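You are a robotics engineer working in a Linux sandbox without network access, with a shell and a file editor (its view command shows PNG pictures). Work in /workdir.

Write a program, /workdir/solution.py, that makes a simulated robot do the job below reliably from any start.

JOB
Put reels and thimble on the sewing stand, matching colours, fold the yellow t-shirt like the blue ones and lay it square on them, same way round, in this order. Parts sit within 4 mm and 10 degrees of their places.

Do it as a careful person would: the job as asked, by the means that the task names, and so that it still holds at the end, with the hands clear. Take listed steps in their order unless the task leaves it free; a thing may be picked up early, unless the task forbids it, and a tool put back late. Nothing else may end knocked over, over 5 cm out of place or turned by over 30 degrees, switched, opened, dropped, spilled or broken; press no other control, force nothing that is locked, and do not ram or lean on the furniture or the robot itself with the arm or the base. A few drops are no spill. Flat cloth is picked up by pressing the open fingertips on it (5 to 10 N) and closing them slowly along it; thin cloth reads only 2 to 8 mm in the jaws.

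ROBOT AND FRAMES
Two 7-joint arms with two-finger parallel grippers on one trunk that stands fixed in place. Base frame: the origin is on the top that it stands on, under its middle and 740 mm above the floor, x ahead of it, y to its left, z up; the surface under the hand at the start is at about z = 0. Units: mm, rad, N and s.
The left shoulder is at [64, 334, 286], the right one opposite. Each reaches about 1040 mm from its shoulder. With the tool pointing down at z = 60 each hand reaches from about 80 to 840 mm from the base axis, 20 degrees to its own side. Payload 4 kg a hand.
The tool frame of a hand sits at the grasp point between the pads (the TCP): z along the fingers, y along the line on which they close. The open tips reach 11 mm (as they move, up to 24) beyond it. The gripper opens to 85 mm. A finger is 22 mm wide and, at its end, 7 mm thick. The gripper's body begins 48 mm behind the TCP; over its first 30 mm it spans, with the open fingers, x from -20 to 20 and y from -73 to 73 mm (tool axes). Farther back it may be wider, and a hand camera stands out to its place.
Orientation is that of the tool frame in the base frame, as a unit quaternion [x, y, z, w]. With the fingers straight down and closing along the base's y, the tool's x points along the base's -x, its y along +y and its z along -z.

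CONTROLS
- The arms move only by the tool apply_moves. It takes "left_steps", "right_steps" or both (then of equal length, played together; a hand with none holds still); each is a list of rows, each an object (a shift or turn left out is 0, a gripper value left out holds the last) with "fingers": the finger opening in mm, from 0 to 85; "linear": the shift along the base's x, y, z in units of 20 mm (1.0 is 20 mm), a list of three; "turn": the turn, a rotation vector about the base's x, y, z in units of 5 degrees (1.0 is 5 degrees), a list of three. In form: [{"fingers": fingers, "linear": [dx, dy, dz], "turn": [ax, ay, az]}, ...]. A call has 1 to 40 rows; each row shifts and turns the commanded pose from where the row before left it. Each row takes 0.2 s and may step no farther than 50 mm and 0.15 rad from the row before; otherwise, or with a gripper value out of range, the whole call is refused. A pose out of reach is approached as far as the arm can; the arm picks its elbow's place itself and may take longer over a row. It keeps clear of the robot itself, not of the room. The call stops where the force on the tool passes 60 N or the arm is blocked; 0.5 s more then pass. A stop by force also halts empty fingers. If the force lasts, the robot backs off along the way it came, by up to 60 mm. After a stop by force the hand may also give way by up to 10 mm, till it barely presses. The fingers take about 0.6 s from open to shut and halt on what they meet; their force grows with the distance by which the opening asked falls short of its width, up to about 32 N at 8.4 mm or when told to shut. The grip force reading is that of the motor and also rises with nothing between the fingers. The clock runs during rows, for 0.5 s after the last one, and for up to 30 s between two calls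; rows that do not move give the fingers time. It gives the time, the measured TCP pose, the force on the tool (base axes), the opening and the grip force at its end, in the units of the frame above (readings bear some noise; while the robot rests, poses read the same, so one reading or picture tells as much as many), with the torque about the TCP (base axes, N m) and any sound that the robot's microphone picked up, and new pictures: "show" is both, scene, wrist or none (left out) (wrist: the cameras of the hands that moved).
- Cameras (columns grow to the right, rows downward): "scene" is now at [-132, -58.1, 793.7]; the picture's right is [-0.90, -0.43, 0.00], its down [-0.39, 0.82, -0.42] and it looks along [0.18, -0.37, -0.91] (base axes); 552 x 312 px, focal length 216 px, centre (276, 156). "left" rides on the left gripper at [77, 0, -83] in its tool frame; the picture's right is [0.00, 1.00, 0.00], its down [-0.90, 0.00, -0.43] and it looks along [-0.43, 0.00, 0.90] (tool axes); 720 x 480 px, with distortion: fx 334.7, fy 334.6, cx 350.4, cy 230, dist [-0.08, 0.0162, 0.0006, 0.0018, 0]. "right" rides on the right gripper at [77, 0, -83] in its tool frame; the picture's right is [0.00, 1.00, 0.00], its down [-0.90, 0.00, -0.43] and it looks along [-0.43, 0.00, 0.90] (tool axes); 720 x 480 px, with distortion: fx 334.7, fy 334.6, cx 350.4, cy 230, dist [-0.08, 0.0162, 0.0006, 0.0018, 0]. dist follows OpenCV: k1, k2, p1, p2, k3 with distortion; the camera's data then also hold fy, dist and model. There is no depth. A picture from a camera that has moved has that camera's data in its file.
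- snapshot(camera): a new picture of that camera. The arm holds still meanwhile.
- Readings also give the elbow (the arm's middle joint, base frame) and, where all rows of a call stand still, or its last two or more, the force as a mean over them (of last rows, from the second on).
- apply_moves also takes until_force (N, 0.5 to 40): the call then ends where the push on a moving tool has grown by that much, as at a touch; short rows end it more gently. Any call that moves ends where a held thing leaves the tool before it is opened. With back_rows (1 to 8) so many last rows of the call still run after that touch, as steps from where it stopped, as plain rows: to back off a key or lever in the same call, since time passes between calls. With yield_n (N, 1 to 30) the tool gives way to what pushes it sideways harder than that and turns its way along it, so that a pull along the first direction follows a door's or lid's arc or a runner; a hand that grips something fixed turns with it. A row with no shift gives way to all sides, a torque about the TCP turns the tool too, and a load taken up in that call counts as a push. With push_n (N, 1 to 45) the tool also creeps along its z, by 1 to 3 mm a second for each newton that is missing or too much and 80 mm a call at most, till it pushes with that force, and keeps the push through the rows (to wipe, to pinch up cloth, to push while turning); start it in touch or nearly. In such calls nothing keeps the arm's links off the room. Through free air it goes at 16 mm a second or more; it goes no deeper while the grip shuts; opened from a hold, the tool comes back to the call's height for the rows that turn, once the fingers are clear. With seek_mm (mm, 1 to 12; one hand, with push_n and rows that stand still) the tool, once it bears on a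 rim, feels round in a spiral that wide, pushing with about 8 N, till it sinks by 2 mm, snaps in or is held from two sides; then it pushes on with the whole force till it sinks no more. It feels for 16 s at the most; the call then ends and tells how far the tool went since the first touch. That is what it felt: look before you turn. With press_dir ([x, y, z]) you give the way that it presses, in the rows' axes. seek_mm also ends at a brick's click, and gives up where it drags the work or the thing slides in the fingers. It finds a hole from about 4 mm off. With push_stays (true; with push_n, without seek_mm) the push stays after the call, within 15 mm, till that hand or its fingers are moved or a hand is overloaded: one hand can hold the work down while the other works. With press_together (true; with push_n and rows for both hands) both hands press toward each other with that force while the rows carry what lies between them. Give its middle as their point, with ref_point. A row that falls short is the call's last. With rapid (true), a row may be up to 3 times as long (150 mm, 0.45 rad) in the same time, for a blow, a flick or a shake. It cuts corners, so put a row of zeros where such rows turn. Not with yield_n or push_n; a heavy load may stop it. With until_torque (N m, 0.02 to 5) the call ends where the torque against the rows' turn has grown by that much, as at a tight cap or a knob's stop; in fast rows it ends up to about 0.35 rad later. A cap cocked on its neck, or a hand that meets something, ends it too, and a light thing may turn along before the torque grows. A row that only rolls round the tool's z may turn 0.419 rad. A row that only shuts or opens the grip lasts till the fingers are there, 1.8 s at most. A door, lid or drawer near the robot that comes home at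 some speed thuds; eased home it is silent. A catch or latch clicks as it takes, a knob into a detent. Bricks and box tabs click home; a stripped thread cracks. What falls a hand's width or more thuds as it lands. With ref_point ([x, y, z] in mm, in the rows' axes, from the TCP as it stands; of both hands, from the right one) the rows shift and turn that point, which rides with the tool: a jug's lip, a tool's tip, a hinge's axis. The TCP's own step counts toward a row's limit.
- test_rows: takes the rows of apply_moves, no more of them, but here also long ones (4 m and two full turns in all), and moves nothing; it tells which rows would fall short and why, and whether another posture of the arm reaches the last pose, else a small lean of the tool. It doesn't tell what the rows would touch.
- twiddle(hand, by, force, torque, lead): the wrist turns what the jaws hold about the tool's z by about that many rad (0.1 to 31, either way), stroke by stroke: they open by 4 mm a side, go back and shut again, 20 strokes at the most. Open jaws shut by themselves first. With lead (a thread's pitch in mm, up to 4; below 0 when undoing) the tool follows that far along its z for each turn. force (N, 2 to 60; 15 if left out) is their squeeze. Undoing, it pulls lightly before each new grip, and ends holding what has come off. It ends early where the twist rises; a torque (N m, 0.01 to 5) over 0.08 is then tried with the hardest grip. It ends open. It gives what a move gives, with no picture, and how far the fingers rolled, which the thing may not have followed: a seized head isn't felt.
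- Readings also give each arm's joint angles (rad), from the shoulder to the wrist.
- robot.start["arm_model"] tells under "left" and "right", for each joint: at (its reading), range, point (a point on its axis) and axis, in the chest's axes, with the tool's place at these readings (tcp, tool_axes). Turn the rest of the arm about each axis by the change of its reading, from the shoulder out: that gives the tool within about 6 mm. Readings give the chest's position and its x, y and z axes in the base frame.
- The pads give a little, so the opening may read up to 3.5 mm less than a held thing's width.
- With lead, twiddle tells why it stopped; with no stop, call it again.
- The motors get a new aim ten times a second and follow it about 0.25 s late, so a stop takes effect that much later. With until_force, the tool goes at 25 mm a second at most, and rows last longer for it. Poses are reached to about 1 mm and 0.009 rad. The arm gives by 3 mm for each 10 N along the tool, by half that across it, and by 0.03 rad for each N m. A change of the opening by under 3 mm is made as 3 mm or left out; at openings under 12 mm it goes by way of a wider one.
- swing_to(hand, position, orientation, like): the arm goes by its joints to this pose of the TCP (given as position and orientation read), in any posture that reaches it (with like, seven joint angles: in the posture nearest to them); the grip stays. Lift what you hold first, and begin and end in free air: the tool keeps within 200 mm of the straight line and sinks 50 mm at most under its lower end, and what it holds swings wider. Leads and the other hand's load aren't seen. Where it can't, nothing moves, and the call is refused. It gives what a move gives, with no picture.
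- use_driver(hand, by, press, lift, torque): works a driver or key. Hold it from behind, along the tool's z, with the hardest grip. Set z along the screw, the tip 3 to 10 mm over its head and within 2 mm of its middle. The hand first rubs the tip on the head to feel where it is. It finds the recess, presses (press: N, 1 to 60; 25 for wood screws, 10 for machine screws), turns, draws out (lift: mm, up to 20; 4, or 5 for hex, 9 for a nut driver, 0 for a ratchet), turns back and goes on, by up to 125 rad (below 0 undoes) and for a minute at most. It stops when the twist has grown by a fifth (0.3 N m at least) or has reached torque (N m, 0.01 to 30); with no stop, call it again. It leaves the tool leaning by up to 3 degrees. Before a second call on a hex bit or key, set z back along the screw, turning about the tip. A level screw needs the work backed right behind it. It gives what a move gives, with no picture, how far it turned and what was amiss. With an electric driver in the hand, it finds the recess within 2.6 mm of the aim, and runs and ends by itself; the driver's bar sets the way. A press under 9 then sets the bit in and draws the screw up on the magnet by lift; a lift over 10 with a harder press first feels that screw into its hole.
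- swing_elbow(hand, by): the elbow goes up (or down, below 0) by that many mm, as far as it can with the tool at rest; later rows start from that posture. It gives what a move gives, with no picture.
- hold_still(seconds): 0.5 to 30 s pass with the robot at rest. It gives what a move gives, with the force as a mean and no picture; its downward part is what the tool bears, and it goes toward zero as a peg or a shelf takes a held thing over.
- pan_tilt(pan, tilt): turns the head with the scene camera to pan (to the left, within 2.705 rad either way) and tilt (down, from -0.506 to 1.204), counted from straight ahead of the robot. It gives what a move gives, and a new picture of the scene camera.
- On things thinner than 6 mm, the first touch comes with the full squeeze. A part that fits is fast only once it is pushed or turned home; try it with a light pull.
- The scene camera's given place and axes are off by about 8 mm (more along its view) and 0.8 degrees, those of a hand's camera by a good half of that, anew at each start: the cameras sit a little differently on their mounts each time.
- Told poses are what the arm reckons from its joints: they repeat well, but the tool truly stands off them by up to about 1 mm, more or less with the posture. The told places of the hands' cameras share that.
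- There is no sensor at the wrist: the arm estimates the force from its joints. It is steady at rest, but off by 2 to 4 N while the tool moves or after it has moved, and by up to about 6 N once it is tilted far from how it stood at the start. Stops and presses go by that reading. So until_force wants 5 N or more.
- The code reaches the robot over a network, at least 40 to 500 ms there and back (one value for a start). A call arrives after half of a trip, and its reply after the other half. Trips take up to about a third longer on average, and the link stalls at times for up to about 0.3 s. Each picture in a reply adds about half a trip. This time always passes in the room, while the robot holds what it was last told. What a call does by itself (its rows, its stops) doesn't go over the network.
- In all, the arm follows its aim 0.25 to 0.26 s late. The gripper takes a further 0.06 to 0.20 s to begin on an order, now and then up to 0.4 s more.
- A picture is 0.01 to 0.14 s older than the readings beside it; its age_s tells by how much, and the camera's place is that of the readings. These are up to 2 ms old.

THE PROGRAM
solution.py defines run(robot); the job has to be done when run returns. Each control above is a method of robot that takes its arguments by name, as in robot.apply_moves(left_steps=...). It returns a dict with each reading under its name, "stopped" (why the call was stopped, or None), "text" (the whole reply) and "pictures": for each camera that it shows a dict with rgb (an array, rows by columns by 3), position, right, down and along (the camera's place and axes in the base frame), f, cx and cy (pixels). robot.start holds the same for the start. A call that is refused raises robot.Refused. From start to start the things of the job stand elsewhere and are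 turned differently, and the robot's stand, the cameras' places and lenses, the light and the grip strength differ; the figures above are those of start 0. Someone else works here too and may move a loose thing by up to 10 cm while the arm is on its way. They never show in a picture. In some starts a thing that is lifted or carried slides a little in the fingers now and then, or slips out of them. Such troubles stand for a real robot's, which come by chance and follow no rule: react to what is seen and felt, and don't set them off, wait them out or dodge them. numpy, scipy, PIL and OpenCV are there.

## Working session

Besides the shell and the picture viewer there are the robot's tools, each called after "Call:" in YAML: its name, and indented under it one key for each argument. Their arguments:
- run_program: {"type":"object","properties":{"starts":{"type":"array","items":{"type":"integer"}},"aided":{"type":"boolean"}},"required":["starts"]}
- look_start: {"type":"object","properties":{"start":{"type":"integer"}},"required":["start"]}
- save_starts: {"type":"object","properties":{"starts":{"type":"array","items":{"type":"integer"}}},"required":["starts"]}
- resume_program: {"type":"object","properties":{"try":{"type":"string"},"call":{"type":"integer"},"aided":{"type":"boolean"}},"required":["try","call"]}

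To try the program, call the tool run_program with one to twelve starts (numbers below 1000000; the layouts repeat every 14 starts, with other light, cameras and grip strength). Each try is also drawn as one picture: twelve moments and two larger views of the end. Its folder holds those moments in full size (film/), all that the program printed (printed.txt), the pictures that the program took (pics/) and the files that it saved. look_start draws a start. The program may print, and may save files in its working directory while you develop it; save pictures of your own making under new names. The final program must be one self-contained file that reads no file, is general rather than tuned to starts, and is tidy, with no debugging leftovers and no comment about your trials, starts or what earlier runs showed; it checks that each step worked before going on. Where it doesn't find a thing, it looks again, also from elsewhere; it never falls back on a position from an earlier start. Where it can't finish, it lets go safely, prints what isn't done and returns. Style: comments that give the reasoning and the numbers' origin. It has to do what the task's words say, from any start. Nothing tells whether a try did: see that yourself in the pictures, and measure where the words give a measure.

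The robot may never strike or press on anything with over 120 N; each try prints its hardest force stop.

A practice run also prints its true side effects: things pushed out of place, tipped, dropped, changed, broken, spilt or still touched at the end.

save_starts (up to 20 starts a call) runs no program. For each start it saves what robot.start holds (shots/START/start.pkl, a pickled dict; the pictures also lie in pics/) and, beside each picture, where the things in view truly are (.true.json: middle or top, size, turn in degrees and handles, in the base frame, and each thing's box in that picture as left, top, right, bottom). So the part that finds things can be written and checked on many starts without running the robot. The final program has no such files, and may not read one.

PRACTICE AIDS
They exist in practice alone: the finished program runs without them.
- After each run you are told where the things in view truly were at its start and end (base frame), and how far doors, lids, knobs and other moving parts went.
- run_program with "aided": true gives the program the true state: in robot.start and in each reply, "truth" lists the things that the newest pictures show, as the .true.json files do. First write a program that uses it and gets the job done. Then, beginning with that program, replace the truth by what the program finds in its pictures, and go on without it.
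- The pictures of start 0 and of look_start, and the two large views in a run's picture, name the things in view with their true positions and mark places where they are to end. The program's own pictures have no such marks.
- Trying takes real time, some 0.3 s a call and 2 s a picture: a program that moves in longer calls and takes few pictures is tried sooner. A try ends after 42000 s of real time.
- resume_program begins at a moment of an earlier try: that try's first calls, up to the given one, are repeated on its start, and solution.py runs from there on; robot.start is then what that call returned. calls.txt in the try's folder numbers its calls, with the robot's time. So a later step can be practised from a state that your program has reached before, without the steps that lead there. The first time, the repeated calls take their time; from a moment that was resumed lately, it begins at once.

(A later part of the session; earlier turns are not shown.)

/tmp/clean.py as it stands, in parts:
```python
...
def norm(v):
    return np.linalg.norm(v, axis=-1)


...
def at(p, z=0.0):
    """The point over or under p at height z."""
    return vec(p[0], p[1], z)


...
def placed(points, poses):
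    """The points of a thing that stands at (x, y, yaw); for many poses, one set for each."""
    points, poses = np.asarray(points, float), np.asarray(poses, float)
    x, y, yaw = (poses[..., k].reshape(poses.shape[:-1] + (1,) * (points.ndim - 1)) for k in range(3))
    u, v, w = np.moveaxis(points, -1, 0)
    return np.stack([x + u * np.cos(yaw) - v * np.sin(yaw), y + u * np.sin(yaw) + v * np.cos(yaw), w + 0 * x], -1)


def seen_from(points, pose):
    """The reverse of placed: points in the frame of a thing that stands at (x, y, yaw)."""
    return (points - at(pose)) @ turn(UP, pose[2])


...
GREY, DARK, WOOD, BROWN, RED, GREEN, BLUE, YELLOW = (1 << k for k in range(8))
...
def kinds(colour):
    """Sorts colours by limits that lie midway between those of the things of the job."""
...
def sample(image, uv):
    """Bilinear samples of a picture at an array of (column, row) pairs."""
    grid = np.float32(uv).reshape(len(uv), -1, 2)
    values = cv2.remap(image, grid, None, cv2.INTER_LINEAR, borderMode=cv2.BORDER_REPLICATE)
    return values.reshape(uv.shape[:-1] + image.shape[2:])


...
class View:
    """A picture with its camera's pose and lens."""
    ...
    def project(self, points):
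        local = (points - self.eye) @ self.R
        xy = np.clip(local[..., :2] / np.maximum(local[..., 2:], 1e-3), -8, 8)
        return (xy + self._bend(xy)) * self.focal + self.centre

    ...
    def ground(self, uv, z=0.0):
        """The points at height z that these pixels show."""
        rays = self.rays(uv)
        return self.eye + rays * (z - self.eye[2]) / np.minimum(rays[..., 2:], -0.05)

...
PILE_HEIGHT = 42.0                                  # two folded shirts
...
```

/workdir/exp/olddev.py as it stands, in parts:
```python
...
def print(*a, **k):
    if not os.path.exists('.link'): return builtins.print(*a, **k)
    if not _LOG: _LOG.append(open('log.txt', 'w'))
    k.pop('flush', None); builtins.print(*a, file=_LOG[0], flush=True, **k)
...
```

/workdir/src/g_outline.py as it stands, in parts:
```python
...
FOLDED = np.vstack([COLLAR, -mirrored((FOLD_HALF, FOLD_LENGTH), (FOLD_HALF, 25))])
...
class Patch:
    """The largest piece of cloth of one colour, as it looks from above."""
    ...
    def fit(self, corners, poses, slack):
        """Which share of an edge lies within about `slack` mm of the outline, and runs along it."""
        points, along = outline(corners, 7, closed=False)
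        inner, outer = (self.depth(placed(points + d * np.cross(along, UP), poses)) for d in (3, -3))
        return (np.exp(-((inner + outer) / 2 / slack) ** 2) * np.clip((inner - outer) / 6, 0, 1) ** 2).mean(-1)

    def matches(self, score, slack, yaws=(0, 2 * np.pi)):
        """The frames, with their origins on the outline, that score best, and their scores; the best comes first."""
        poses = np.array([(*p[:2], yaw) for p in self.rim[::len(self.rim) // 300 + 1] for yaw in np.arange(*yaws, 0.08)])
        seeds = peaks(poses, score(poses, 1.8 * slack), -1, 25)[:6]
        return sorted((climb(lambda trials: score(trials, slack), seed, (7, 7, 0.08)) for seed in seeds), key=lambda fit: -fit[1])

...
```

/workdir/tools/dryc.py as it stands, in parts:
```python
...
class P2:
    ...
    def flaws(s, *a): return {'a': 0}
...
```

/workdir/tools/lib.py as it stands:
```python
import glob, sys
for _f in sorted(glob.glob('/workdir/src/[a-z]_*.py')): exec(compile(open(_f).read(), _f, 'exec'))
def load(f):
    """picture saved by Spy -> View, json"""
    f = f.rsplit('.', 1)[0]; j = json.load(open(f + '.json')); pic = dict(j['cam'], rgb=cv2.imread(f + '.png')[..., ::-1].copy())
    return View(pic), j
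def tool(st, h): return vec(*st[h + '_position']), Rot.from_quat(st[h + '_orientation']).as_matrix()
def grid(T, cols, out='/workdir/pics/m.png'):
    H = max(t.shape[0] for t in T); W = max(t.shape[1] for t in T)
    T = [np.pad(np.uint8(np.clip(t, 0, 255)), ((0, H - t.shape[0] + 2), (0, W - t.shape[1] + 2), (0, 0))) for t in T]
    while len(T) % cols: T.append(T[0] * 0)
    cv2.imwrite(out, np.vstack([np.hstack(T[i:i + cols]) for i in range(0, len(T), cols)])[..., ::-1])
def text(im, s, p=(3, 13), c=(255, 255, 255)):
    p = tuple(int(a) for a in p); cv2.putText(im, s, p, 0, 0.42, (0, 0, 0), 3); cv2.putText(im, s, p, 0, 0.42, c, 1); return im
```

View /workdir/runs/031_start1066/film.png

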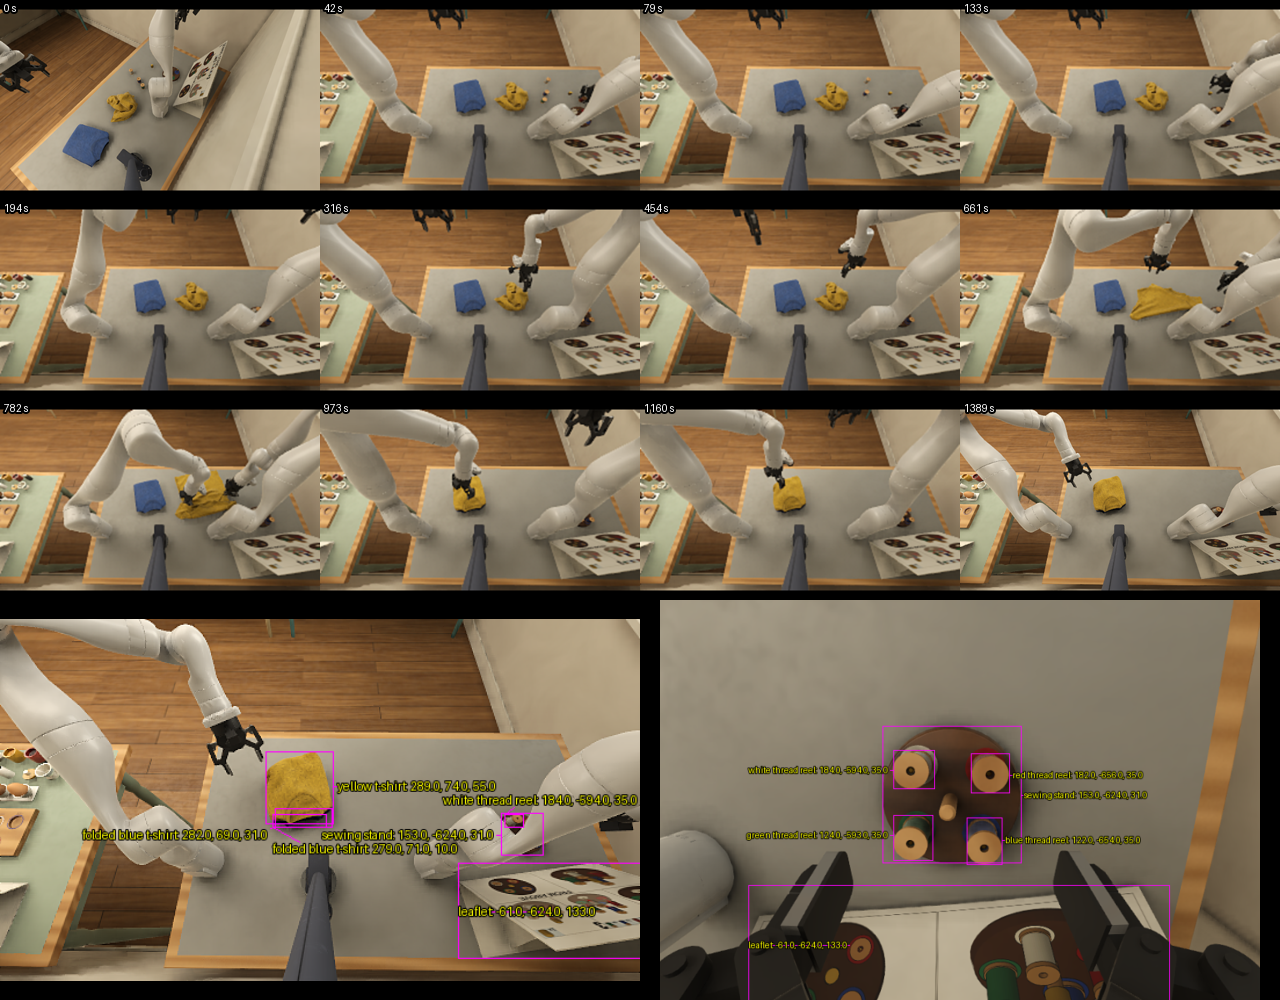

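```bash
cd /workdir; cat src/f_parts.py
```

```text
# ---------------------------------------------------------------- reels and thimble

LEANS = (0, -0.2, 0.2, -0.35, 0.4, 0.55, 0.7)   # close to its own foot an arm can only come in leaning
# A quarter turn that starts at this lean keeps both camera and wrist 30 mm over the top.
TIPPING_LEAN = -0.6
CARRY = POST_TOP + 22               # height of a carried part's foot; it may slide 20 mm in the fingers


def grip_reach(height, lean):
    """How far beyond the TCP a part's middle sits when the 22 mm wide fingertips stay 2.5 mm over its foot."""
    return finger_reach(25) - (height / 2 - 2.5 - 11 * np.sin(abs(lean))) / np.cos(lean)


def best_yaw(body, hand, centre, lean, reach, fingers):
    """The cost of the easiest way round to hold a round part at a place, and that grip."""
    keys = [Key(centre, leaning(yaw, lean), fingers, EXACT, reach) for yaw in YAWS]
    return cheapest((grip_cost(body, hand, key), key) for key in keys)


def held_pose(view, R, part):
    """Where a part sits in the fingers, which let it slide and swing only in their own plane."""
    def poses(trials):
        return (part.centre + trials[:, :1] * R[:, 0] + trials[:, 1:2] * R[:, 2],
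                Rot.from_rotvec(trials[:, 2:] * R[:, 1]).apply(part.axis))

    def score(trials):
        doubt = 0.012 if part.name == "thimble" else 0.002  # the gleam on brass has edges of its own
        return (edge_strength(view, part_edges(view, part.name, *poses(trials), 0.9), True)
                - doubt * np.minimum(norm(trials * (1, 1, 30)), 12))

    trials = combinations(np.arange(-8, 8.1, 0.7), np.arange(-4, 18.1, 0.7), np.arange(-0.36, 0.37, 0.06))
    best = climb(score, trials[score(trials).argmax()], (1, 1, 0.07))[0]
    return Part(part.name, *(a[0] for a in poses(best[None])))


class Sewing:
    """Puts each reel on the pin of its colour, then the thimble on the post."""

    def __init__(self, scene, views):
        self.scene, self.body, self.table = scene, scene.body, scene.table
        self.stand = find_stand(views, self.table)
        self.glimpsed = [p.centre for p in upright_parts(views, self.table)]
        self.parts, self.lost = {}, {}
        self.hand = self.origin = self.width = None

    # ---- knowing where things are

    def name_parts(self):
        """The survey shows the reels from above and to 1 cm; their threads need a closer look from aside."""
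        def off_stand(point):
            return norm(at(point - self.stand.middle)) > STAND_RADIUS + 8

        while self.glimpsed:
            spot = self.glimpsed.pop()
            if off_stand(spot) and all(norm(p.centre - spot) > 18 for p in self.parts.values()):
                found = upright_parts([self.scene.look_at(spot, 0.5, 290)], self.table, spot)
                self.parts.update((p.name, p) for p in found if p.name != "reel" and off_stand(p.centre))

    def note_room(self, wanted=None):
        things = [(*p.centre[:2], size(p.name)[0] / 2, size(p.name)[1]) for p in self.parts.values() if p.name != wanted]
        things += [(*seat[:2], REEL_RADIUS, DECK + REEL_HEIGHT) for seat in self.stand.seats.values()]
        things += [(*self.stand.middle[:2], r, z) for r, z in ((STAND_RADIUS, DECK), (THIMBLE_RADIUS, POST_TOP + 5))]
        self.body.room.things["sewing"] = things

    def goal(self, name):
        """The middle of a part in its place; the thimble hangs on the post 6 mm under the post's top."""
        if name == "thimble":
            return at(self.stand.middle, POST_TOP - 6)
        return self.stand.seats[name] + REEL_HEIGHT / 2 * UP

    def missing(self, variant):
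        """Finds the stand anew and gives the parts that are not in their places on it."""
        self.stand = self.stand or find_stand(self.scene.survey(variant), self.table)
        if self.stand:
            view = self.scene.look_at(self.stand.middle, 0.22, 260)
            self.stand = find_stand([view], self.table, self.stand.middle) or stand_again(view, self.stand)
        if not self.stand:
            raise Trouble("the stand is not to be seen")
        self.note_room()
        names = []
        for name in (*THREADS, "thimble"):
            part = part_again(view, Part(name, self.goal(name), UP))
            top, kind = (ring(6, 9), YELLOW) if name == "thimble" else (ring(9, REEL_HEIGHT / 2), WOOD | BROWN)
            if not part or norm(part.centre - self.goal(name)) > 4 or share([view], part.centre + top, kind) < 0.7:
                names.append(name)
        return names

    def search(self, name, variant):
        """Finds a part anew in whatever pose it lies: about where it was lost, else anywhere on the top."""
        def spots():
            if name in self.lost:
                yield self.lost.pop(name)
            yield from peaks(*likely_poses(self.scene.survey(variant), self.table, self.stand, name), 0.12, 150)[:3]

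        for spot in spots():
            for _ in range(2):  # far off the middle of the pictures the pose is too rough
                views = [self.scene.look_at(at(spot, 15), 0.5, 280)]
                views.append(self.scene.look_at(at(spot, 15), 0.5, 280, bearing(views[0].eye - spot[:3]) + vec(2, -2)))
                part = stray_part(views, self.table, self.stand, name, spot)
                if not part or norm(part.centre[:2] - spot[:2]) < 90:
                    break
                spot = part.centre
            if part:
                return self.way_round(part) if name == "thimble" else part
        raise Trouble(f"the {name} part is not to be seen")

    def way_round(self, thimble):
        """Points the thimble's axis to its dome: the other end shows its dark inside."""
        def light(end):
            spot = thimble.centre + THIMBLE_HEIGHT / 2 * end
            view = self.scene.look_at(spot, 0.2, 200) if end[2] > 0.7 else self.scene.look_at(spot, 0.75, 220, [bearing(end)])
            disc = spot + np.vstack([ring(2), ring(5)]) @ facing(view, spot, end)
            return np.median(sample(view.colour, view.project(disc))[:, 2])

        # From above, the dome is at least as bright as the top, and the inside half as bright at most.
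        other = np.log(0.7) if thimble.axis[2] > 0.7 else light(-thimble.axis)
        return thimble._replace(axis=thimble.axis * np.sign(light(thimble.axis) - other))

    # ---- handling

    def holding(self):
        return abs(self.body.opening(self.hand) + 2 - self.width) < 4  # the pads give by about 2 mm

    def pick(self, part, take):
        """Takes a part up after a last look from just above; gives it as it sits in the tool frame."""
        body, hand = self.body, self.hand
        view = self.scene.look_from(hand, take._replace(p=take.p + 70 * UP), take._replace(p=take.p + 45 * UP))
        seen = part_again(view, part)
        if not seen or (part.name in THREADS and thread_colour(view, seen) not in (None, part.name)):
            raise Trouble(f"the {part.name} part is not where it was")
        way = seen.centre - body.position(hand, take.reach)
        body.shift({hand: at(way)})
        body.shift({hand: way[2] * UP}, step=5, until_force=10)
        self.width, R = extent(part, take.R[:, 1]), body.axes(hand)
        if norm(body.position(hand, take.reach) - seen.centre) > 5:
            raise Trouble("the fingers met something on their way down")
        body.grip([hand], self.width - 10)
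        if not self.holding():
            raise Trouble(f"the {part.name} part is not in the fingers")
        held = Part(part.name, (seen.centre - body.position(hand)) @ R * (1, 0, 1), part.axis @ R)
        self.origin = Key(body.position(hand), R, take.fingers, EXACT)
        body.shift({hand: (CARRY + extent(part, UP) / 2 - seen.centre[2]) * UP}, step=30)
        return held

    def set_down(self, put):
        body, hand = self.body, self.hand
        over = put._replace(fingers=None)
        body.travel(hand, over._replace(p=put.p + CARRY * UP), over._replace(p=put.p + 22 * UP))
        body.shift({hand: (put.p - body.position(hand, put.reach))[2] * UP}, step=4, until_force=7)
        self.let_go(put.fingers)

    def let_go(self, opening):
        body, hand = self.body, self.hand
        body.grip([hand], *np.minimum((body.opening(hand) + 5, opening), 85))
        self.origin = None
        body.shift({hand: max(140 - body.position(hand)[2], 1) * UP}, step=25)

    def tip(self, part):
        """Turns a fallen part toward upright by a quarter; from a cramped place it is only moved into the open."""
        body, plans = self.body, []
        for hand in HANDS:
            for quarter, yaw in enumerate(bearing(part.axis) + YAWS[::4]):
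                turns = part.axis[2] < -0.7 or quarter == 0 or (quarter == 2 and part.name in THREADS)
                for lean in LEANS + (TIPPING_LEAN,) * int(turns):
                    R = leaning(yaw, lean)
                    take = Key(part.centre, R, extent(part, R[:, 1]) + 14, EXACT, grip_reach(extent(part, UP), lean))
                    plans.append((grip_cost(body, hand, take) + (lean != TIPPING_LEAN) * (1 + abs(lean)), hand, lean, quarter, take))
        _, self.hand, lean, quarter, take = cheapest(plans)
        spot = self.scene.open_spot(self.hand, part.centre)
        if lean == TIPPING_LEAN:
            height = sum(size(part.name)) - extent(part, UP)
            take = take._replace(reach=max(take.reach, grip_reach(height, lean + np.pi / 2)))
            put = best_yaw(body, self.hand, at(spot, height / 2), lean + np.pi / 2, take.reach, take.fingers)[1]
        else:
            put = best_yaw(body, self.hand, at(spot, extent(part, UP) / 2), TIPPING_LEAN, take.reach, take.fingers)[1]
            put = put._replace(R=leaning(bearing(put.R[:, 0]) + quarter * np.pi / 2, lean))
        body.make_way(self.hand, [take, put])
        self.pick(part, take)
        self.set_down(put)

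    def seat(self, part):
        """Takes an upright part to its place."""
        body, (width, height), plans = self.body, size(part.name), []
        for lean in LEANS:
            for hand in sorted(HANDS, key=lambda h: norm(body.arm[h].shoulder - self.stand.middle)):
                if not plans or cheapest(plans)[0] > 0.25 + 3 * lean ** 2:
                    cost, take = best_yaw(body, hand, part.centre, lean, grip_reach(height, lean), width + 22)
                    more, put = best_yaw(body, hand, self.goal(part.name), lean, take.reach, width + 12)
                    plans.append((cost + more + 3 * lean ** 2, hand, take, put))
        _, self.hand, take, put = cheapest(plans)
        body.make_way(self.hand, [take, put])
        held = self.pick(part, take)
        body.travel(self.hand, put._replace(p=at(put.p, CARRY + height / 2), fingers=None))
        for _ in range(4):
            held, home = self.insert(held)
            if home:
                return self.let_go(put.fingers)
            body.shift({self.hand: 15 * UP})
        raise Trouble(f"the {part.name} part does not go onto its place")

    def insert(self, held):
        """One go from just over the place.  Part and stand are measured in one picture, so its errors cancel."""
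        body, hand, name = self.body, self.hand, held.name
        view, tcp, R = self.scene.eyes.look(hand), body.position(hand), body.axes(hand)
        (width, height), top = size(name), POST_TOP if name == "thimble" else PIN_TOP
        part = held_pose(view, R, Part(name, tcp + R @ held.centre, R @ held.axis))
        held = Part(name, (part.centre - tcp) @ R, part.axis @ R)
        if not self.holding() or (name in THREADS and thread_colour(view, part) not in (None, name)):
            raise Trouble(f"the fingers do not hold the {name} part")
        view.cover(part.centre + np.vstack([ring(width / 2 + 1, z) for z in (-height / 2, height)]))
        stand = stand_again(view, self.stand)
        if not stand:
            raise Trouble("the stand is not where it was")
        self.stand, depth = stand, top + height / 2 - self.goal(name)[2]

        def way():
            return self.goal(name) - body.position(hand) - body.axes(hand) @ held.centre

        R = Rot.from_rotvec(np.cross(part.axis, UP)).as_matrix() @ R
        body.move({hand: Key(self.goal(name) + (depth + 5) * UP - R @ held.centre, R, None, EXACT)}, step=15)
        body.shift({hand: at(way())})
        body.shift({hand: (way()[2] - 1) * UP}, step=4, until_force=7)
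        log('   DOWN', way())
        if -way()[2] > depth / 2 and self.holding():
            body.play({hand: [{}] * 2}, push_n=9, seek_mm=4, press_dir=[0, 0, -1])
            log('   SEEK', way())
        return held, -way()[2] < depth / 2  # from half way on it can only slide home

    def fetch(self, name, variant):
        """One step for a part: onto the stand if it is upright, else toward upright.  Tells whether it is on."""
        self.note_room(name)
        part = self.parts.pop(name, None) or self.search(name, variant)
        if part.axis[2] > 0.7 and norm(part.centre - self.goal(name)) < 4:
            return True
        try:
            (self.seat if part.axis[2] > 0.7 else self.tip)(part)
        except Trouble:
            if self.origin and self.holding():
                self.body.unjam()
                self.set_down(self.origin)
            else:
                self.let_go(self.body.opening(self.hand) + 5)
            raise
        finally:
            self.lost[name] = self.body.position(self.hand)
        return part.axis[2] > 0.7

    def run(self, doubt=False):
        """Gives the parts that are not in their places at the end.  In doubt, it first looks which are."""
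        names, doubt, checked = [*THREADS, "thimble"], doubt or not self.stand, False
        tries = dict.fromkeys(names, 0)
        for step in range(24):
            try:
                self.body.unjam()
                if doubt:
                    names, doubt, checked = self.missing(step), False, True
                self.name_parts()
                name = next((name for name in names if tries[name] < 7), None)
                if not name and checked:
                    break
                doubt, checked = not name, False
                if name:
                    tries[name] += 1
                    if self.fetch(name, tries[name]):
                        names.remove(name)
            except Trouble as trouble:
                log('   TROUBLE', trouble)
                doubt = True
        return names
```

```bash
cd /workdir; python3 - <<'E'
exec(open('/workdir/tools/lib.py').read())
d='runs/031_start1066/pics/'
T=[]
for n in ('071_right','078_right','088_right','089_right','092_right','093_right'):
    im=cv2.imread(d+n+'.png')[...,::-1].copy(); T.append(text(cv2.resize(im,None,fx=.8,fy=.8),n)); j=json.load(open(d+n+'.json')); print(n,{k:v for k,v in j.items() if k in('position','along','age_s')})
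grid(T,2)
E
sed -n 54,82p runs/031_start1066/calls.txt; grep -n -B3 -A12 "thimble\|#6[0-9] " runs/030_start1037/log.txt | cut -c1-170 | sed -n 1,30p
```

```text
071_right {'position': [183.8, -688.5, 177.0], 'along': [0.0001, 0.6004, -0.7998], 'age_s': 0.042}
078_right {'position': [368.8, -658.1, 152.5], 'along': [-0.3047, 0.3085, -0.9011], 'age_s': 0.04}
088_right {'position': [207.5, -638.1, 269.6], 'along': [-0.2041, 0.0537, -0.9775], 'age_s': 0.032}
089_right {'position': [289.6, -622.1, 260.5], 'along': [-0.4769, 0.0005, -0.879], 'age_s': 0.031}
092_right {'position': [107.9, -749.1, 260.5], 'along': [0.1624, 0.4431, -0.8816], 'age_s': 0.016}
093_right {'position': [29.2, -697.1, 209.2], 'along': [0.3858, 0.3871, -0.8374], 'age_s': 0.034}
54 120.2 s snapshot
55 121.6 s apply_moves
56 122.5 s apply_moves
57 125.3 s apply_moves
58 126.8 s apply_moves
59 128.4 s apply_moves
60 133.5 s apply_moves
61 134.5 s apply_moves
62 137.0 s apply_moves
63 138.3 s apply_moves
64 139.7 s apply_moves
65 141.2 s apply_moves
66 142.5 s apply_moves
67 143.6 s apply_moves
68 146.7 s apply_moves
69 148.4 s apply_moves
70 151.2 s apply_moves
71 153.3 s apply_moves
72 155.6 s apply_moves
73 158.4 s apply_moves
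74 160.7 s apply_moves
75 162.9 s apply_moves
76 166.4 s apply_moves
77 169.1 s apply_moves
78 171.6 s apply_moves
79 172.6 s apply_moves
80 175.2 s apply_moves
81 176.3 s apply_moves
82 177.6 s apply_moves
81-#58 let_go 4 t140 +1.5 r1 r:[293,-538,140] w40.9 F[1.6,1.0,-1.3] q[-1.0,0.3,-0.3,2.2,0.1,0.7,-0.6]  
82-#59 look_from 6 t145 +5.6 r4 r:[354,-716,70] w50.8 F[1.1,1.2,0.7] q[-1.1,0.7,-0.3,1.7,0.3,0.8,-0.1]  
83-#59 pic v023_right_look_from
84:#60 pick 1 t146 +1.1 r1 r:[356,-715,70] w50.8 F[0.6,2.2,1.4] q[-1.1,0.7,-0.3,1.7,0.3,0.8,-0.1]  
85:#61 pick 9 t149 +2.5 r2 r:[356,-715,27] w50.8 F[1.5,0.4,0.6] q[-1.1,0.8,-0.3,1.7,0.3,0.7,-0.2]  
86:#62 pick 1 t151 +1.9 r2 r:[356,-715,26] w25.9 F[1.5,0.5,0.6] q[-1.1,0.8,-0.3,1.7,0.3,0.7,-0.2]  
87:#63 pick 3 t152 +1.5 r2 r:[356,-715,111] w25.9 F[1.5,0.7,-1.0] q[-1.1,0.7,-0.3,1.6,0.3,0.9,-0.1]  
88:#64 seat 3 t154 +1.4 r2 r:[266,-620,110] w25.9 F[3.9,1.1,0.0] q[-1.2,0.4,-0.4,2.1,0.3,0.7,-0.1]  
89:#65 pic v024_right_insert
90:#66 insert 2 t155 +1.7 r2 r:[267,-622,84] w25.9 F[2.9,1.3,0.1] q[-1.2,0.5,-0.3,2.1,0.3,0.6,-0.1]  
91:#67 insert 1 t156 +1.0 r1 r:[266,-621,84] w25.9 F[3.4,2.1,0.2] q[-1.2,0.5,-0.3,2.1,0.3,0.6,-0.1]  
92:#68 insert 11 t159 +3.0 r4 r:[267,-622,42] w25.9 F[2.5,1.0,2.2] q[-1.2,0.6,-0.3,2.1,0.3,0.4,-0.2]  
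93-   DOWN [-0.6  0.1  0.5]
94:#69 let_go 2 t161 +1.5 r2 r:[266,-621,42] w40.2 F[1.7,0.7,0.2] q[-1.2,0.6,-0.3,2.1,0.3,0.4,-0.2]  
95-#70 let_go 4 t162 +1.5 r1 r:[266,-621,141] w39.9 F[1.8,1.1,0.3] q[-1.3,0.4,-0.4,2.0,0.2,0.8,-0.1]  
96-#71 look_from 6 t168 +5.5 r4 r:[477,-622,70] w39.9 F[1.4,1.2,0.8] q[-0.8,0.8,-0.3,1.6,0.3,0.8,-0.4]  
97-#71 pic v025_right_look_from
98-#72 pick 1 t169 +1.1 r1 r:[476,-621,70] w39.9 F[1.2,1.0,1.8] q[-0.8,0.8,-0.3,1.6,0.3,0.8,-0.4]  
99-#73 pick 9 t172 +2.7 r2 r:[476,-621,25] w39.9 F[2.4,-0.2,0.1] q[-0.8,0.8,-0.3,1.6,0.3,0.7,-0.4]  
100-#74 pick 1 t173 +1.4 r1 r:[476,-621,26] w18.9 F[2.5,-0.1,-0.4] q[-0.8,0.8,-0.3,1.6,0.3,0.7,-0.4]  
101-#75 pick 3 t174 +1.5 r4 r:[477,-621,110] w18.9 F[1.5,1.2,-1.8] q[-0.8,0.7,-0.3,1.6,0.3,0.9,-0.4]  
102-#76 seat 5 t176 +1.9 r3 r:[279,-580,109] w18.9 F[2.5,1.6,0.2] q[-1.2,0.4,-0.4,2.2,0.3,0.6,-0.2]  
103-#77 pic v026_right_insert
104-#78 insert 2 t178 +1.6 r2 r:[280,-580,94] w18.9 F[1.3,2.6,1.2] q[-1.1,0.4,-0.4,2.2,0.3,0.6,-0.2]  
105-#79 insert 1 t179 +0.9 r1 r:[279,-580,94] w18.9 F[0.8,1.9,0.9] q[-1.1,0.4,-0.4,2.2,0.3,0.6,-0.2]  
106-#80 insert 6 t181 +2.0 r3 r:[279,-580,70] w18.9 F[2.8,0.4,0.0] q[-1.1,0.5,-0.3,2.2,0.3,0.5,-0.3]  
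```

View /workdir/pics/m.png

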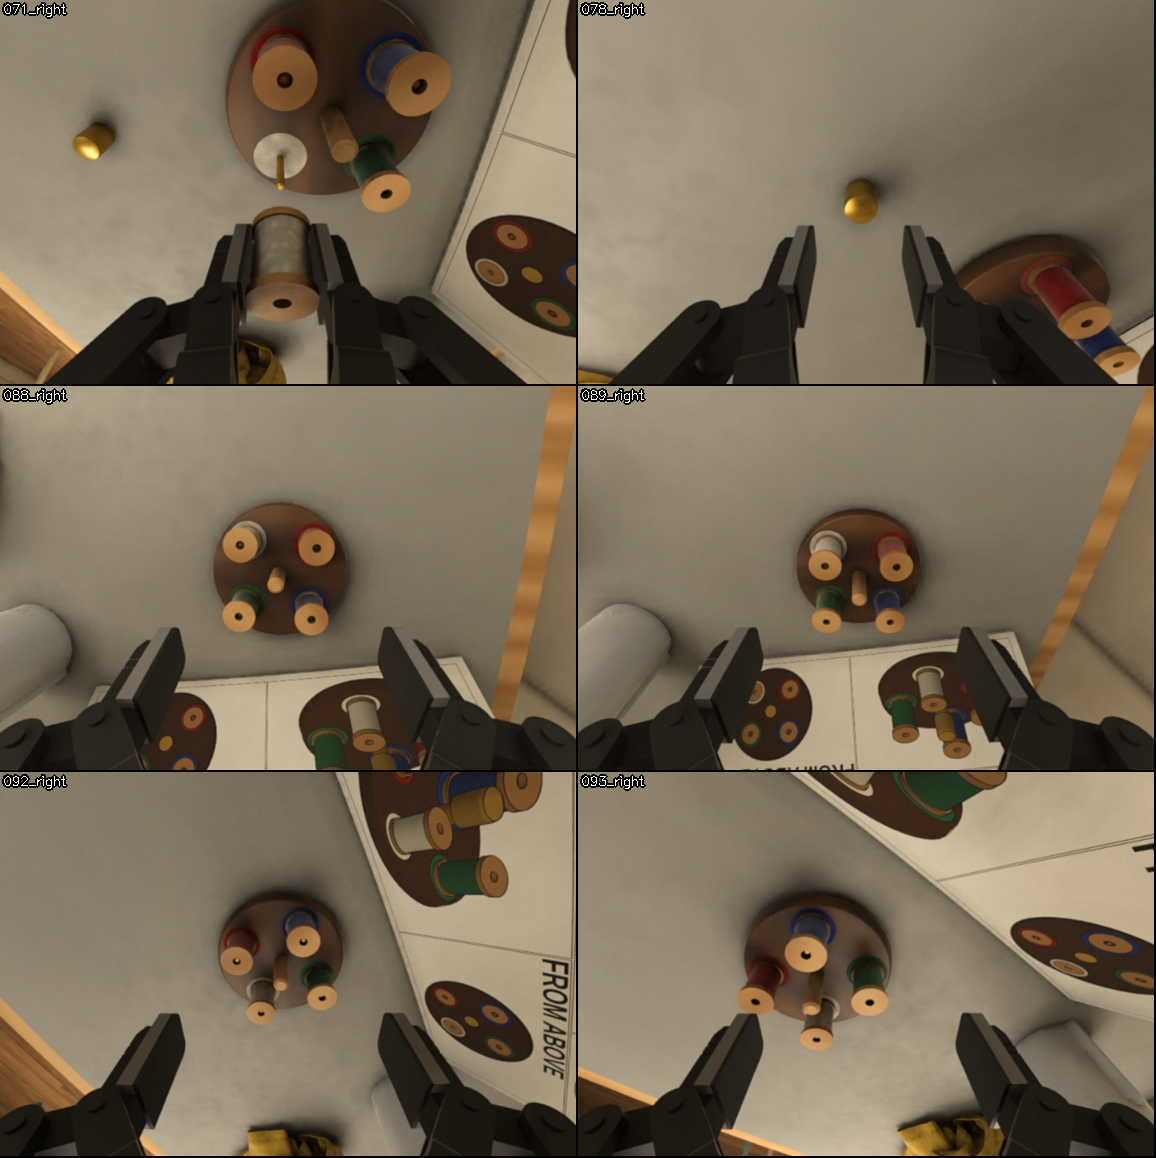

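```bash
cd /workdir; cat runs/031_start1064/pics/$(ls runs/031_start1064/pics | grep json | tail -1); echo; cat src/c_camera.py
```

```text
{"position": [112.3, -727.7, 267.8], "right": [-0.6936, -0.7179, -0.06], "down": [-0.7078, 0.6635, 0.2426], "along": [-0.1344, 0.2107, -0.9683], "f": 334.7, "cx": 350.4, "cy": 230.0, "fy": 334.6, "dist": [-0.08, 0.0162, 0.0006, 0.0018, 0], "model": "radial", "age_s": 0.107}


# ---------------------------------------------------------------- cameras

# What a pixel shows, as bits so that a test can allow several; 0 is a hidden pixel.
GREY, DARK, WOOD, BROWN, RED, GREEN, BLUE, YELLOW = (1 << k for k in range(8))
ANY = 255


def kinds(colour):
    """Sorts colours by limits that lie midway between those of the things of the job."""
    red, green, light = np.moveaxis(colour, -1, 0)
    woody = (red > 0.09) & (red + green > 0.24)
    yellow = (green - 1.5 * red > 0.24) & (red > -0.05) & (green > 0.3)  # cloth and brass: less red than wood
    return np.uint8(np.select(
        [green < -0.22, red - green > 0.3, yellow, (red < -0.12) & (green > 0.02),
         woody & (light > -0.25), woody, light < -0.6],
        [BLUE, RED, YELLOW, GREEN, WOOD, BROWN, DARK], GREY))


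def sample(image, uv):
    """Bilinear samples of a picture at an array of (column, row) pairs."""
    grid = np.float32(uv).reshape(len(uv), -1, 2)
    values = cv2.remap(image, grid, None, cv2.INTER_LINEAR, borderMode=cv2.BORDER_REPLICATE)
    return values.reshape(uv.shape[:-1] + image.shape[2:])


def outline(corners, spacing, closed=True):
    """Evenly spread points along a polygon, and the direction of the edge at each."""
    corners = np.asarray(corners, float)
    points, directions = [], []
    for a, b in zip(corners, np.roll(corners, -1, 0) if closed else corners[1:]):
        count = max(int(round(norm(b - a) / spacing)), 1)
        points += [a + (b - a) * (k + 0.5) / count for k in range(count)]
        directions += [unit(b - a)] * count
    return np.array(points), np.array(directions)


class View:
    """A picture with its camera's pose and lens."""

    def __init__(self, picture):
        self.rgb = np.float32(picture["rgb"])
        self.eye = vec(*picture["position"])
        self.R = Rot.from_matrix(np.array([picture[k] for k in ("right", "down", "along")]).T).as_matrix()
        self.focal = vec(picture["f"], picture.get("fy", picture["f"]))
        self.centre = vec(picture["cx"], picture["cy"])
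        self.dist = vec(*picture.get("dist", [0] * 5))
        # Colours are kept as log(R/G), log(G/B) and log brightness, each taken
        # against the picture's grey parts: that removes colour cast and exposure.
        logs = np.log(cv2.GaussianBlur(self.rgb, (0, 0), 0.8) + 4)
        self.colour = np.dstack([logs[..., 0] - logs[..., 1], logs[..., 1] - logs[..., 2], logs.max(2)])
        some = self.colour[::4, ::4].reshape(-1, 3)
        grey = some[(np.abs(some[:, :2]).max(1) < 0.25) & (some[:, 2] > np.percentile(some[:, 2], 30))]
        self.colour -= np.median(grey, 0) if len(grey) > 200 else np.float32([0, 0, 4.9])
        glare = logs[..., 0] > np.log(250)     # where red is overexposed, there is more of it than it reads
        self.colour[glare, 0] = np.maximum(self.colour[glare, 0], 0)
        self.kinds = np.pad(kinds(self.colour)[3:-3, 3:-3], 3)

    def corrected(self, fix):
        """The same picture from a camera that is shifted by fix[:3] and turned by fix[3:] in its own axes."""
        view = copy(self)
        view.eye = self.eye + self.R @ fix[:3]
        view.R = self.R @ Rot.from_rotvec(fix[3:]).as_matrix()
        return view

    def _bend(self, xy):
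        k1, k2, p1, p2, k3 = self.dist
        x, y = xy[..., 0], xy[..., 1]
        r = np.minimum(x * x + y * y, 4)  # the polynomial only holds inside the picture
        radial = r * (k1 + r * (k2 + r * k3))
        return np.stack([x * radial + 2 * p1 * x * y + p2 * (r + 2 * x * x),
                         y * radial + 2 * p2 * x * y + p1 * (r + 2 * y * y)], -1)

    def project(self, points):
        local = (points - self.eye) @ self.R
        xy = np.clip(local[..., :2] / np.maximum(local[..., 2:], 1e-3), -8, 8)
        return (xy + self._bend(xy)) * self.focal + self.centre

    def rays(self, uv):
        xy = bent = (np.asarray(uv, float) - self.centre) / self.focal
        for _ in range(6):
            xy = bent - self._bend(xy)
        return unit(np.concatenate([xy, np.ones_like(xy[..., :1])], -1) @ self.R.T)

    def ground(self, uv, z=0.0):
        """The points at height z that these pixels show."""
        rays = self.rays(uv)
        return self.eye + rays * (z - self.eye[2]) / np.minimum(rays[..., 2:], -0.05)

    def shows(self, uv):
        """The kind of each pixel."""
        height, width = self.kinds.shape
        return self.kinds[np.clip(np.int32(uv[..., 1] + 0.5), 0, height - 1),
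                          np.clip(np.int32(uv[..., 0] + 0.5), 0, width - 1)]

    def cover(self, corners):
        """Hides what lies behind a convex thing."""
        ahead = corners[(corners - self.eye) @ self.R[:, 2] > 5]
        if len(ahead) > 2:
            cv2.fillConvexPoly(self.kinds, cv2.convexHull(np.int32(self.project(ahead))), 0)

    def hide(self, centres, radii):
        """Hides what lies behind a chain of balls."""
        depth = (centres - self.eye) @ self.R[:, 2]
        ring = np.array([toward(a) for a in np.arange(0, 6.2, 0.5)])
        for k in range(len(centres) - 1):
            if depth[k:k + 2].min() > 40:
                rims = [c + r * ring @ tool_axes(c - self.eye, self.R[:, 0]).T
                        for c, r in zip(centres[k:k + 2], radii[k:k + 2])]
                self.cover(np.vstack(rims))


# A hand camera is off by about 4.5 mm and 0.45 degrees (data sheet).
MOUNT_ERROR = vec(4.5, 4.5, 6, 0.008, 0.008, 0.008)
# Edges of one wide-open finger in the tool frame, each running so that the lighter
# side is on the same hand.  The finger is 22 mm wide and 7 mm thick, stands
# 42.5 mm off the axis and ends 11 mm beyond the TCP; its corners are rounded by
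# about 0.7 mm.  The first three edges frame its light flank beside 2 mm of rubber;
# the others are the rubber's outline.
PAD_EDGES = (((10.3, 49.8, -0.6), (10.3, 49.8, -24.6)), ((10.3, 49, -25.6), (10.3, 45, -25.6)),
             ((10.3, 44.55, -24.6), (10.3, 44.55, 7.4)),
             ((6.3, 42.5, 10.4), (-6.7, 42.5, 10.4)), ((-11, 42.7, 4.4), (-11, 42.7, -24.6)))


def mount_fix(view, light, tcp, R):
    """How a hand camera truly sits, from where the dark pads are in `light`, its mean log picture."""
    share = np.linspace(0, 1, 10)[:, None]
    edges = np.array([vec(*a) + share * (vec(*b) - a) for a, b in PAD_EDGES])
    pads = [tcp + (edges * (1, side, 1)) @ R.T for side in (1, -1)]

    def refine(fix):
        for span, step in ((42, 1.0), (4, 0.25), (1.5, 0.125)):
            shifts = np.mgrid[-span:span + step:step, -span:span + step:step].reshape(2, -1).T[:, None]
            found, total = [], 0
            for side, pad in zip((1, -1), pads):
                uv = view.corrected(fix).project(pad)
                outward = (side * unit(np.gradient(uv, axis=1))[..., ::-1] * (-1, 1)).reshape(-1, 2)
                spots = uv.reshape(-1, 2) + shifts
                contrast = sample(light, spots + 1.2 * outward) - sample(light, spots - 1.2 * outward)
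                scores = (contrast / np.sqrt(np.abs(contrast) + 0.05)).sum(1)
                found.append(spots[scores.argmax()].mean(0))
                total += scores.max()

            def misfit(x):
                shown = [view.corrected(x * MOUNT_ERROR).project(pad).mean((0, 1)) for pad in pads]
                return np.append((np.array(shown) - found) / 0.4, x)

            fix = least_squares(misfit, fix / MOUNT_ERROR).x * MOUNT_ERROR
        return -total, fix

    # A shift along the view changes the pads' size, which sliding the edges about cannot undo.
    return cheapest(refine(vec(0, 0, along, 0, 0, 0)) for along in (-10, 0, 10))[1]


class Eyes:
    """Takes pictures, corrects the hand cameras' poses and masks the robot itself."""

    def __init__(self, body):
        self.body = body
        self.lights = {h: [] for h in HANDS}
        self.fix = {h: np.zeros(6) for h in HANDS}
        self.leaflet = np.zeros((0, 3))
        for hand in HANDS:
            self.view(hand, body.state["pictures"][hand])

    def look(self, camera):
        return self.view(camera, self.body.call("snapshot", camera=camera)["pictures"][camera])

    def view(self, camera, picture):
        body, view = self.body, View(picture)
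        if camera in HANDS:
            tcp, R, half = body.position(camera), body.axes(camera), body.opening(camera) / 2
            if half > 42 and len(self.lights[camera]) < 6:
                # In the mean of several pictures the background blurs and the pads stay sharp.
                self.lights[camera].append(view.colour[..., 2])
                self.fix[camera] = mount_fix(view, np.mean(self.lights[camera], 0), tcp, R)
            view = view.corrected(self.fix[camera])
            for side in (1, -1):
                finger = np.array([(0, half + 4, finger_reach(2 * half) - 6), (0, half + 7, -22),
                                   (0, half + 10, -40), (0, 50, -70), (0, 0, -75)])
                view.hide(tcp + (finger * (1, side, 1)) @ R.T, (13, 15, 20, 30, 36))
            view.kinds[430:] = 0
        for hand, arm in body.arm.items():
            balls = body.balls(hand)
            chain = [0, 3, 6] if hand == camera else [0, 3, 6, 8, 12, 15, 13, 14, 16, 17]
            view.hide(np.vstack([at(arm.shoulder, 30), arm.shoulder, balls[chain]]),
                      np.append((50, 55), arm.radius[chain] + 12))
        view.hide(np.array([(25, 0, 40), (10, 0, 110), *map(on_mast, (200, 450, 650))]), (62, 62, 28, 28, 28))
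        view.cover(self.leaflet)
        return view


class Plan:
    """A view from straight above, put together from pictures, of what lies at one height."""

    BEND = 20.0     # radius with which the shirt hangs over an edge

    def __init__(self, views, middle, half, cell=2.0, z=4.0, brink=np.inf):
        self.cell, self.z = cell, z
        self.corner = middle[:2] - half
        counts = np.int_(2 * np.broadcast_to(half, 2) / cell)
        self.points = self.world(np.mgrid[:counts[0], :counts[1]].T)
        self.colour = np.zeros(self.points.shape, np.float32)
        best = np.zeros(self.points.shape[:2])
        # What hangs down beyond x = brink is drawn as if it lay flat.
        over = np.maximum(self.points[..., :1] - brink, 0)
        angle = np.minimum(over / self.BEND, np.pi / 2)
        normals = np.sin(angle) * X + np.cos(angle) * UP
        surface = self.points + self.BEND * (normals - UP) - over * X - (over - self.BEND * angle) * UP
        for view in views:
            uv, sight = view.project(surface), view.eye - surface
            sharpness = view.focal[0] * np.maximum((sight * normals).sum(-1), 0) ** 2 / norm(sight) ** 3
            sharpness *= view.shows(uv) > 0
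            self.colour[sharpness > best] = sample(view.colour, uv)[sharpness > best]
            best = np.maximum(best, sharpness)
        self.kinds = kinds(self.colour) * (best > 0)

    def world(self, cells):
        xy = self.corner + self.cell * np.asarray(cells, float)
        return np.concatenate([xy, np.full_like(xy[..., :1], self.z)], -1)

    def cells(self, points):
        return (points[..., :2] - self.corner) / self.cell

    def patch(self, mask):
        """The largest connected part of a mask, without holes."""
        labels, count = ndimage.label(ndimage.binary_opening(mask))
        if not count:
            return labels > 0
        return ndimage.binary_fill_holes(labels == np.bincount(labels[labels > 0]).argmax())

    def contour(self, mask):
        found = cv2.findContours(np.uint8(mask), cv2.RETR_EXTERNAL, cv2.CHAIN_APPROX_NONE)[0]
        return self.world(max(found, key=len)[:, 0])
```

```bash
cd /workdir; cat > tools/cleanends.py <<'E'
"""cleanends.py RUN : last neat view and the bare pile before it, from a clean try's pics; measures the fold"""
exec(open('/workdir/tools/lib.py').read())
OUT=[]
def log(*a): OUT.append(a)
def ld(f):
    return View(dict(json.load(open(f[:-4] + '.json')), rgb=cv2.imread(f)[..., ::-1].copy()))
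T=[]
for d in sorted(glob.glob(f'/workdir/runs/{sys.argv[1]}_start*')):
    fs = sorted(f for f in glob.glob(d + '/pics/*.png') if 'scene' not in f); end = bare = None
    for f in fs[::-1]:
        j = json.load(open(f[:-4] + '.json'))
        if not 380 < j['position'][2] < 520: continue
        v = ld(f); k = v.kinds[60:330, 170:550]; y, b = (k == YELLOW).sum(), (k == BLUE).sum()
        kind = YELLOW if y > b else BLUE
        if max(y, b) < 14000: continue
        c = v.ground(np.argwhere(k == kind).mean(0)[::-1] + (170, 60), 50); off = norm(at(c - v.eye))
        if end is None and kind == YELLOW and off < 130 and abs(norm(c - v.eye) - 430) < 25: end = v, c, f
        elif end is not None and b > 14000:
            c = v.ground(np.argwhere(k == BLUE).mean(0)[::-1] + (170, 60), 38)
            if norm(at(c - v.eye)) < 60: bare = v, c, f; break
        elif end is not None and kind == YELLOW and off < 130 and norm(at(c - end[1])) > 25 and abs(norm(c - v.eye) - 430) < 25 and int(f.split('/')[-1][:3]) > int(end[2].split('/')[-1][:3]) - 12: end = v, c, f
    if not bare: print(d, 'no pair', end and end[2]); continue
    B = Patch([bare[0]], bare[1], BLUE, PILE_HEIGHT - 4); pose, sc = B.matches(lambda *t: B.fit(FOLDED, *t), 4)[0]
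    Yp = Patch([end[0]], end[1], YELLOW, PILE_HEIGHT + 14); OUT.clear(); fl = Yp.flaws(pose, B)
    print(d[-4:], bare[2][-13:], end[2][-13:], 'edges', OUT[-1][1], 'out', OUT[-1][2], {k[:4]: round(float(v), 2) for k, v in fl.items()})
    for v, z in ((bare[0], 38), (end[0], 56)):
        pts = placed(np.dstack([*np.meshgrid(np.arange(-125, 126, 1.2), np.arange(45, -245, -1.2))] + [np.full((242, 210), z)]), pose)
        im = np.uint8(np.clip(sample(v.rgb * (130 / np.median(v.rgb[np.abs(v.colour).max(2) < .1], 0)).astype(np.float32), v.project(pts)), 0, 255)).copy()
        if z == 56:
            for p in seen_from(B.rim, pose)[::3]:
                u, w = int((p[0] + 125) / 1.2), int((45 - p[1]) / 1.2)
                if 0 <= u < 210 and 0 <= w < 242: im[w, u] = (0, 255, 255)
        T.append(text(im, d[-4:]))
grid(T, 6)
E
python3 tools/cleanends.py 031
```

```text
/workdir/runs/031_start1064 no pair None
1065 /311_left.png /348_left.png edges [-5.8 -5.9  1.8 -4.9] out [ 4.3  7.3  2.7 13.6] {'edge': 0.3, 'size': 0.25, 'stic': 0.6, 'corn': -0.09, 'coll': 0.46, 'pile': 0.19}
1066 /304_left.png /335_left.png edges [-3.4 -0.3 13.2  6.7] out [ 2.1  2.6  8.3 14. ] {'edge': 0.66, 'size': 0.72, 'stic': 0.69, 'corn': 0.32, 'coll': 0.34, 'pile': 0.0}
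1067 267_right.png 298_right.png edges [-5.4 -5.4  5.5  0.1] out [4.7 6.8 3.8 9.2] {'edge': 0.27, 'size': 0.37, 'stic': 0.57, 'corn': -0.09, 'coll': 0.37, 'pile': 0.05}
1068 188_right.png 220_right.png edges [  1.2 -10.9  -2.1  -3.9] out [ 4.3  2.9  4.3 17.4] {'edge': 0.54, 'size': 0.52, 'stic': 0.62, 'corn': 0.03, 'coll': 0.38, 'pile': 0.06}
1069 /524_left.png /562_left.png edges [-13.5 -10.    3.   -3.2] out [ 2.6 11.5  3.1 12.8] {'edge': 0.67, 'size': 0.72, 'stic': 0.96, 'corn': -0.25, 'coll': 0.41, 'pile': 0.0}
1070 /344_left.png /386_left.png edges [-4.2  4.   9.1  4.1] out [2.9 7.  6.  6.7] {'edge': 0.45, 'size': 0.52, 'stic': 0.58, 'corn': -0.08, 'coll': 0.43, 'pile': 0.13}
1071 285_right.png /324_left.png edges [-2.   1.2  6.3 -1.5] out [5.5 3.1 1.9 9.4] {'edge': 0.31, 'size': 0.48, 'stic': 0.46, 'corn': -0.1, 'coll': 0.42, 'pile': 0.23}
1072 /191_left.png /234_left.png edges [-8.4 -1.2  6.5  7.8] out [ 2.7  7.   2.8 17.7] {'edge': 0.42, 'size': 0.62, 'stic': 0.64, 'corn': -0.1, 'coll': 0.72, 'pile': 0.0}
1073 190_right.png /223_left.png edges [  2.7 -13.1  -0.5  -8.5] out [ 2.7  3.2  4.7 14.7] {'edge': 0.65, 'size': 0.51, 'stic': 0.39, 'corn': -0.06, 'coll': 0.4, 'pile': 0.07}
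1074 /239_left.png /277_left.png edges [ 0.9 -7.3 14.3 -1.9] out [ 7.6 10.6  4.2 16.2] {'edge': 0.72, 'size': 0.53, 'stic': 0.88, 'corn': -0.22, 'coll': 0.57, 'pile': 0.0}
1075 /252_left.png /293_left.png edges [ 4.4  3.2  6.9 12.2] out [ 4.1  5.2  2.9 16.6] {'edge': 0.61, 'size': 0.25, 'stic': 0.55, 'corn': -0.11, 'coll': 0.56, 'pile': 0.04}
```

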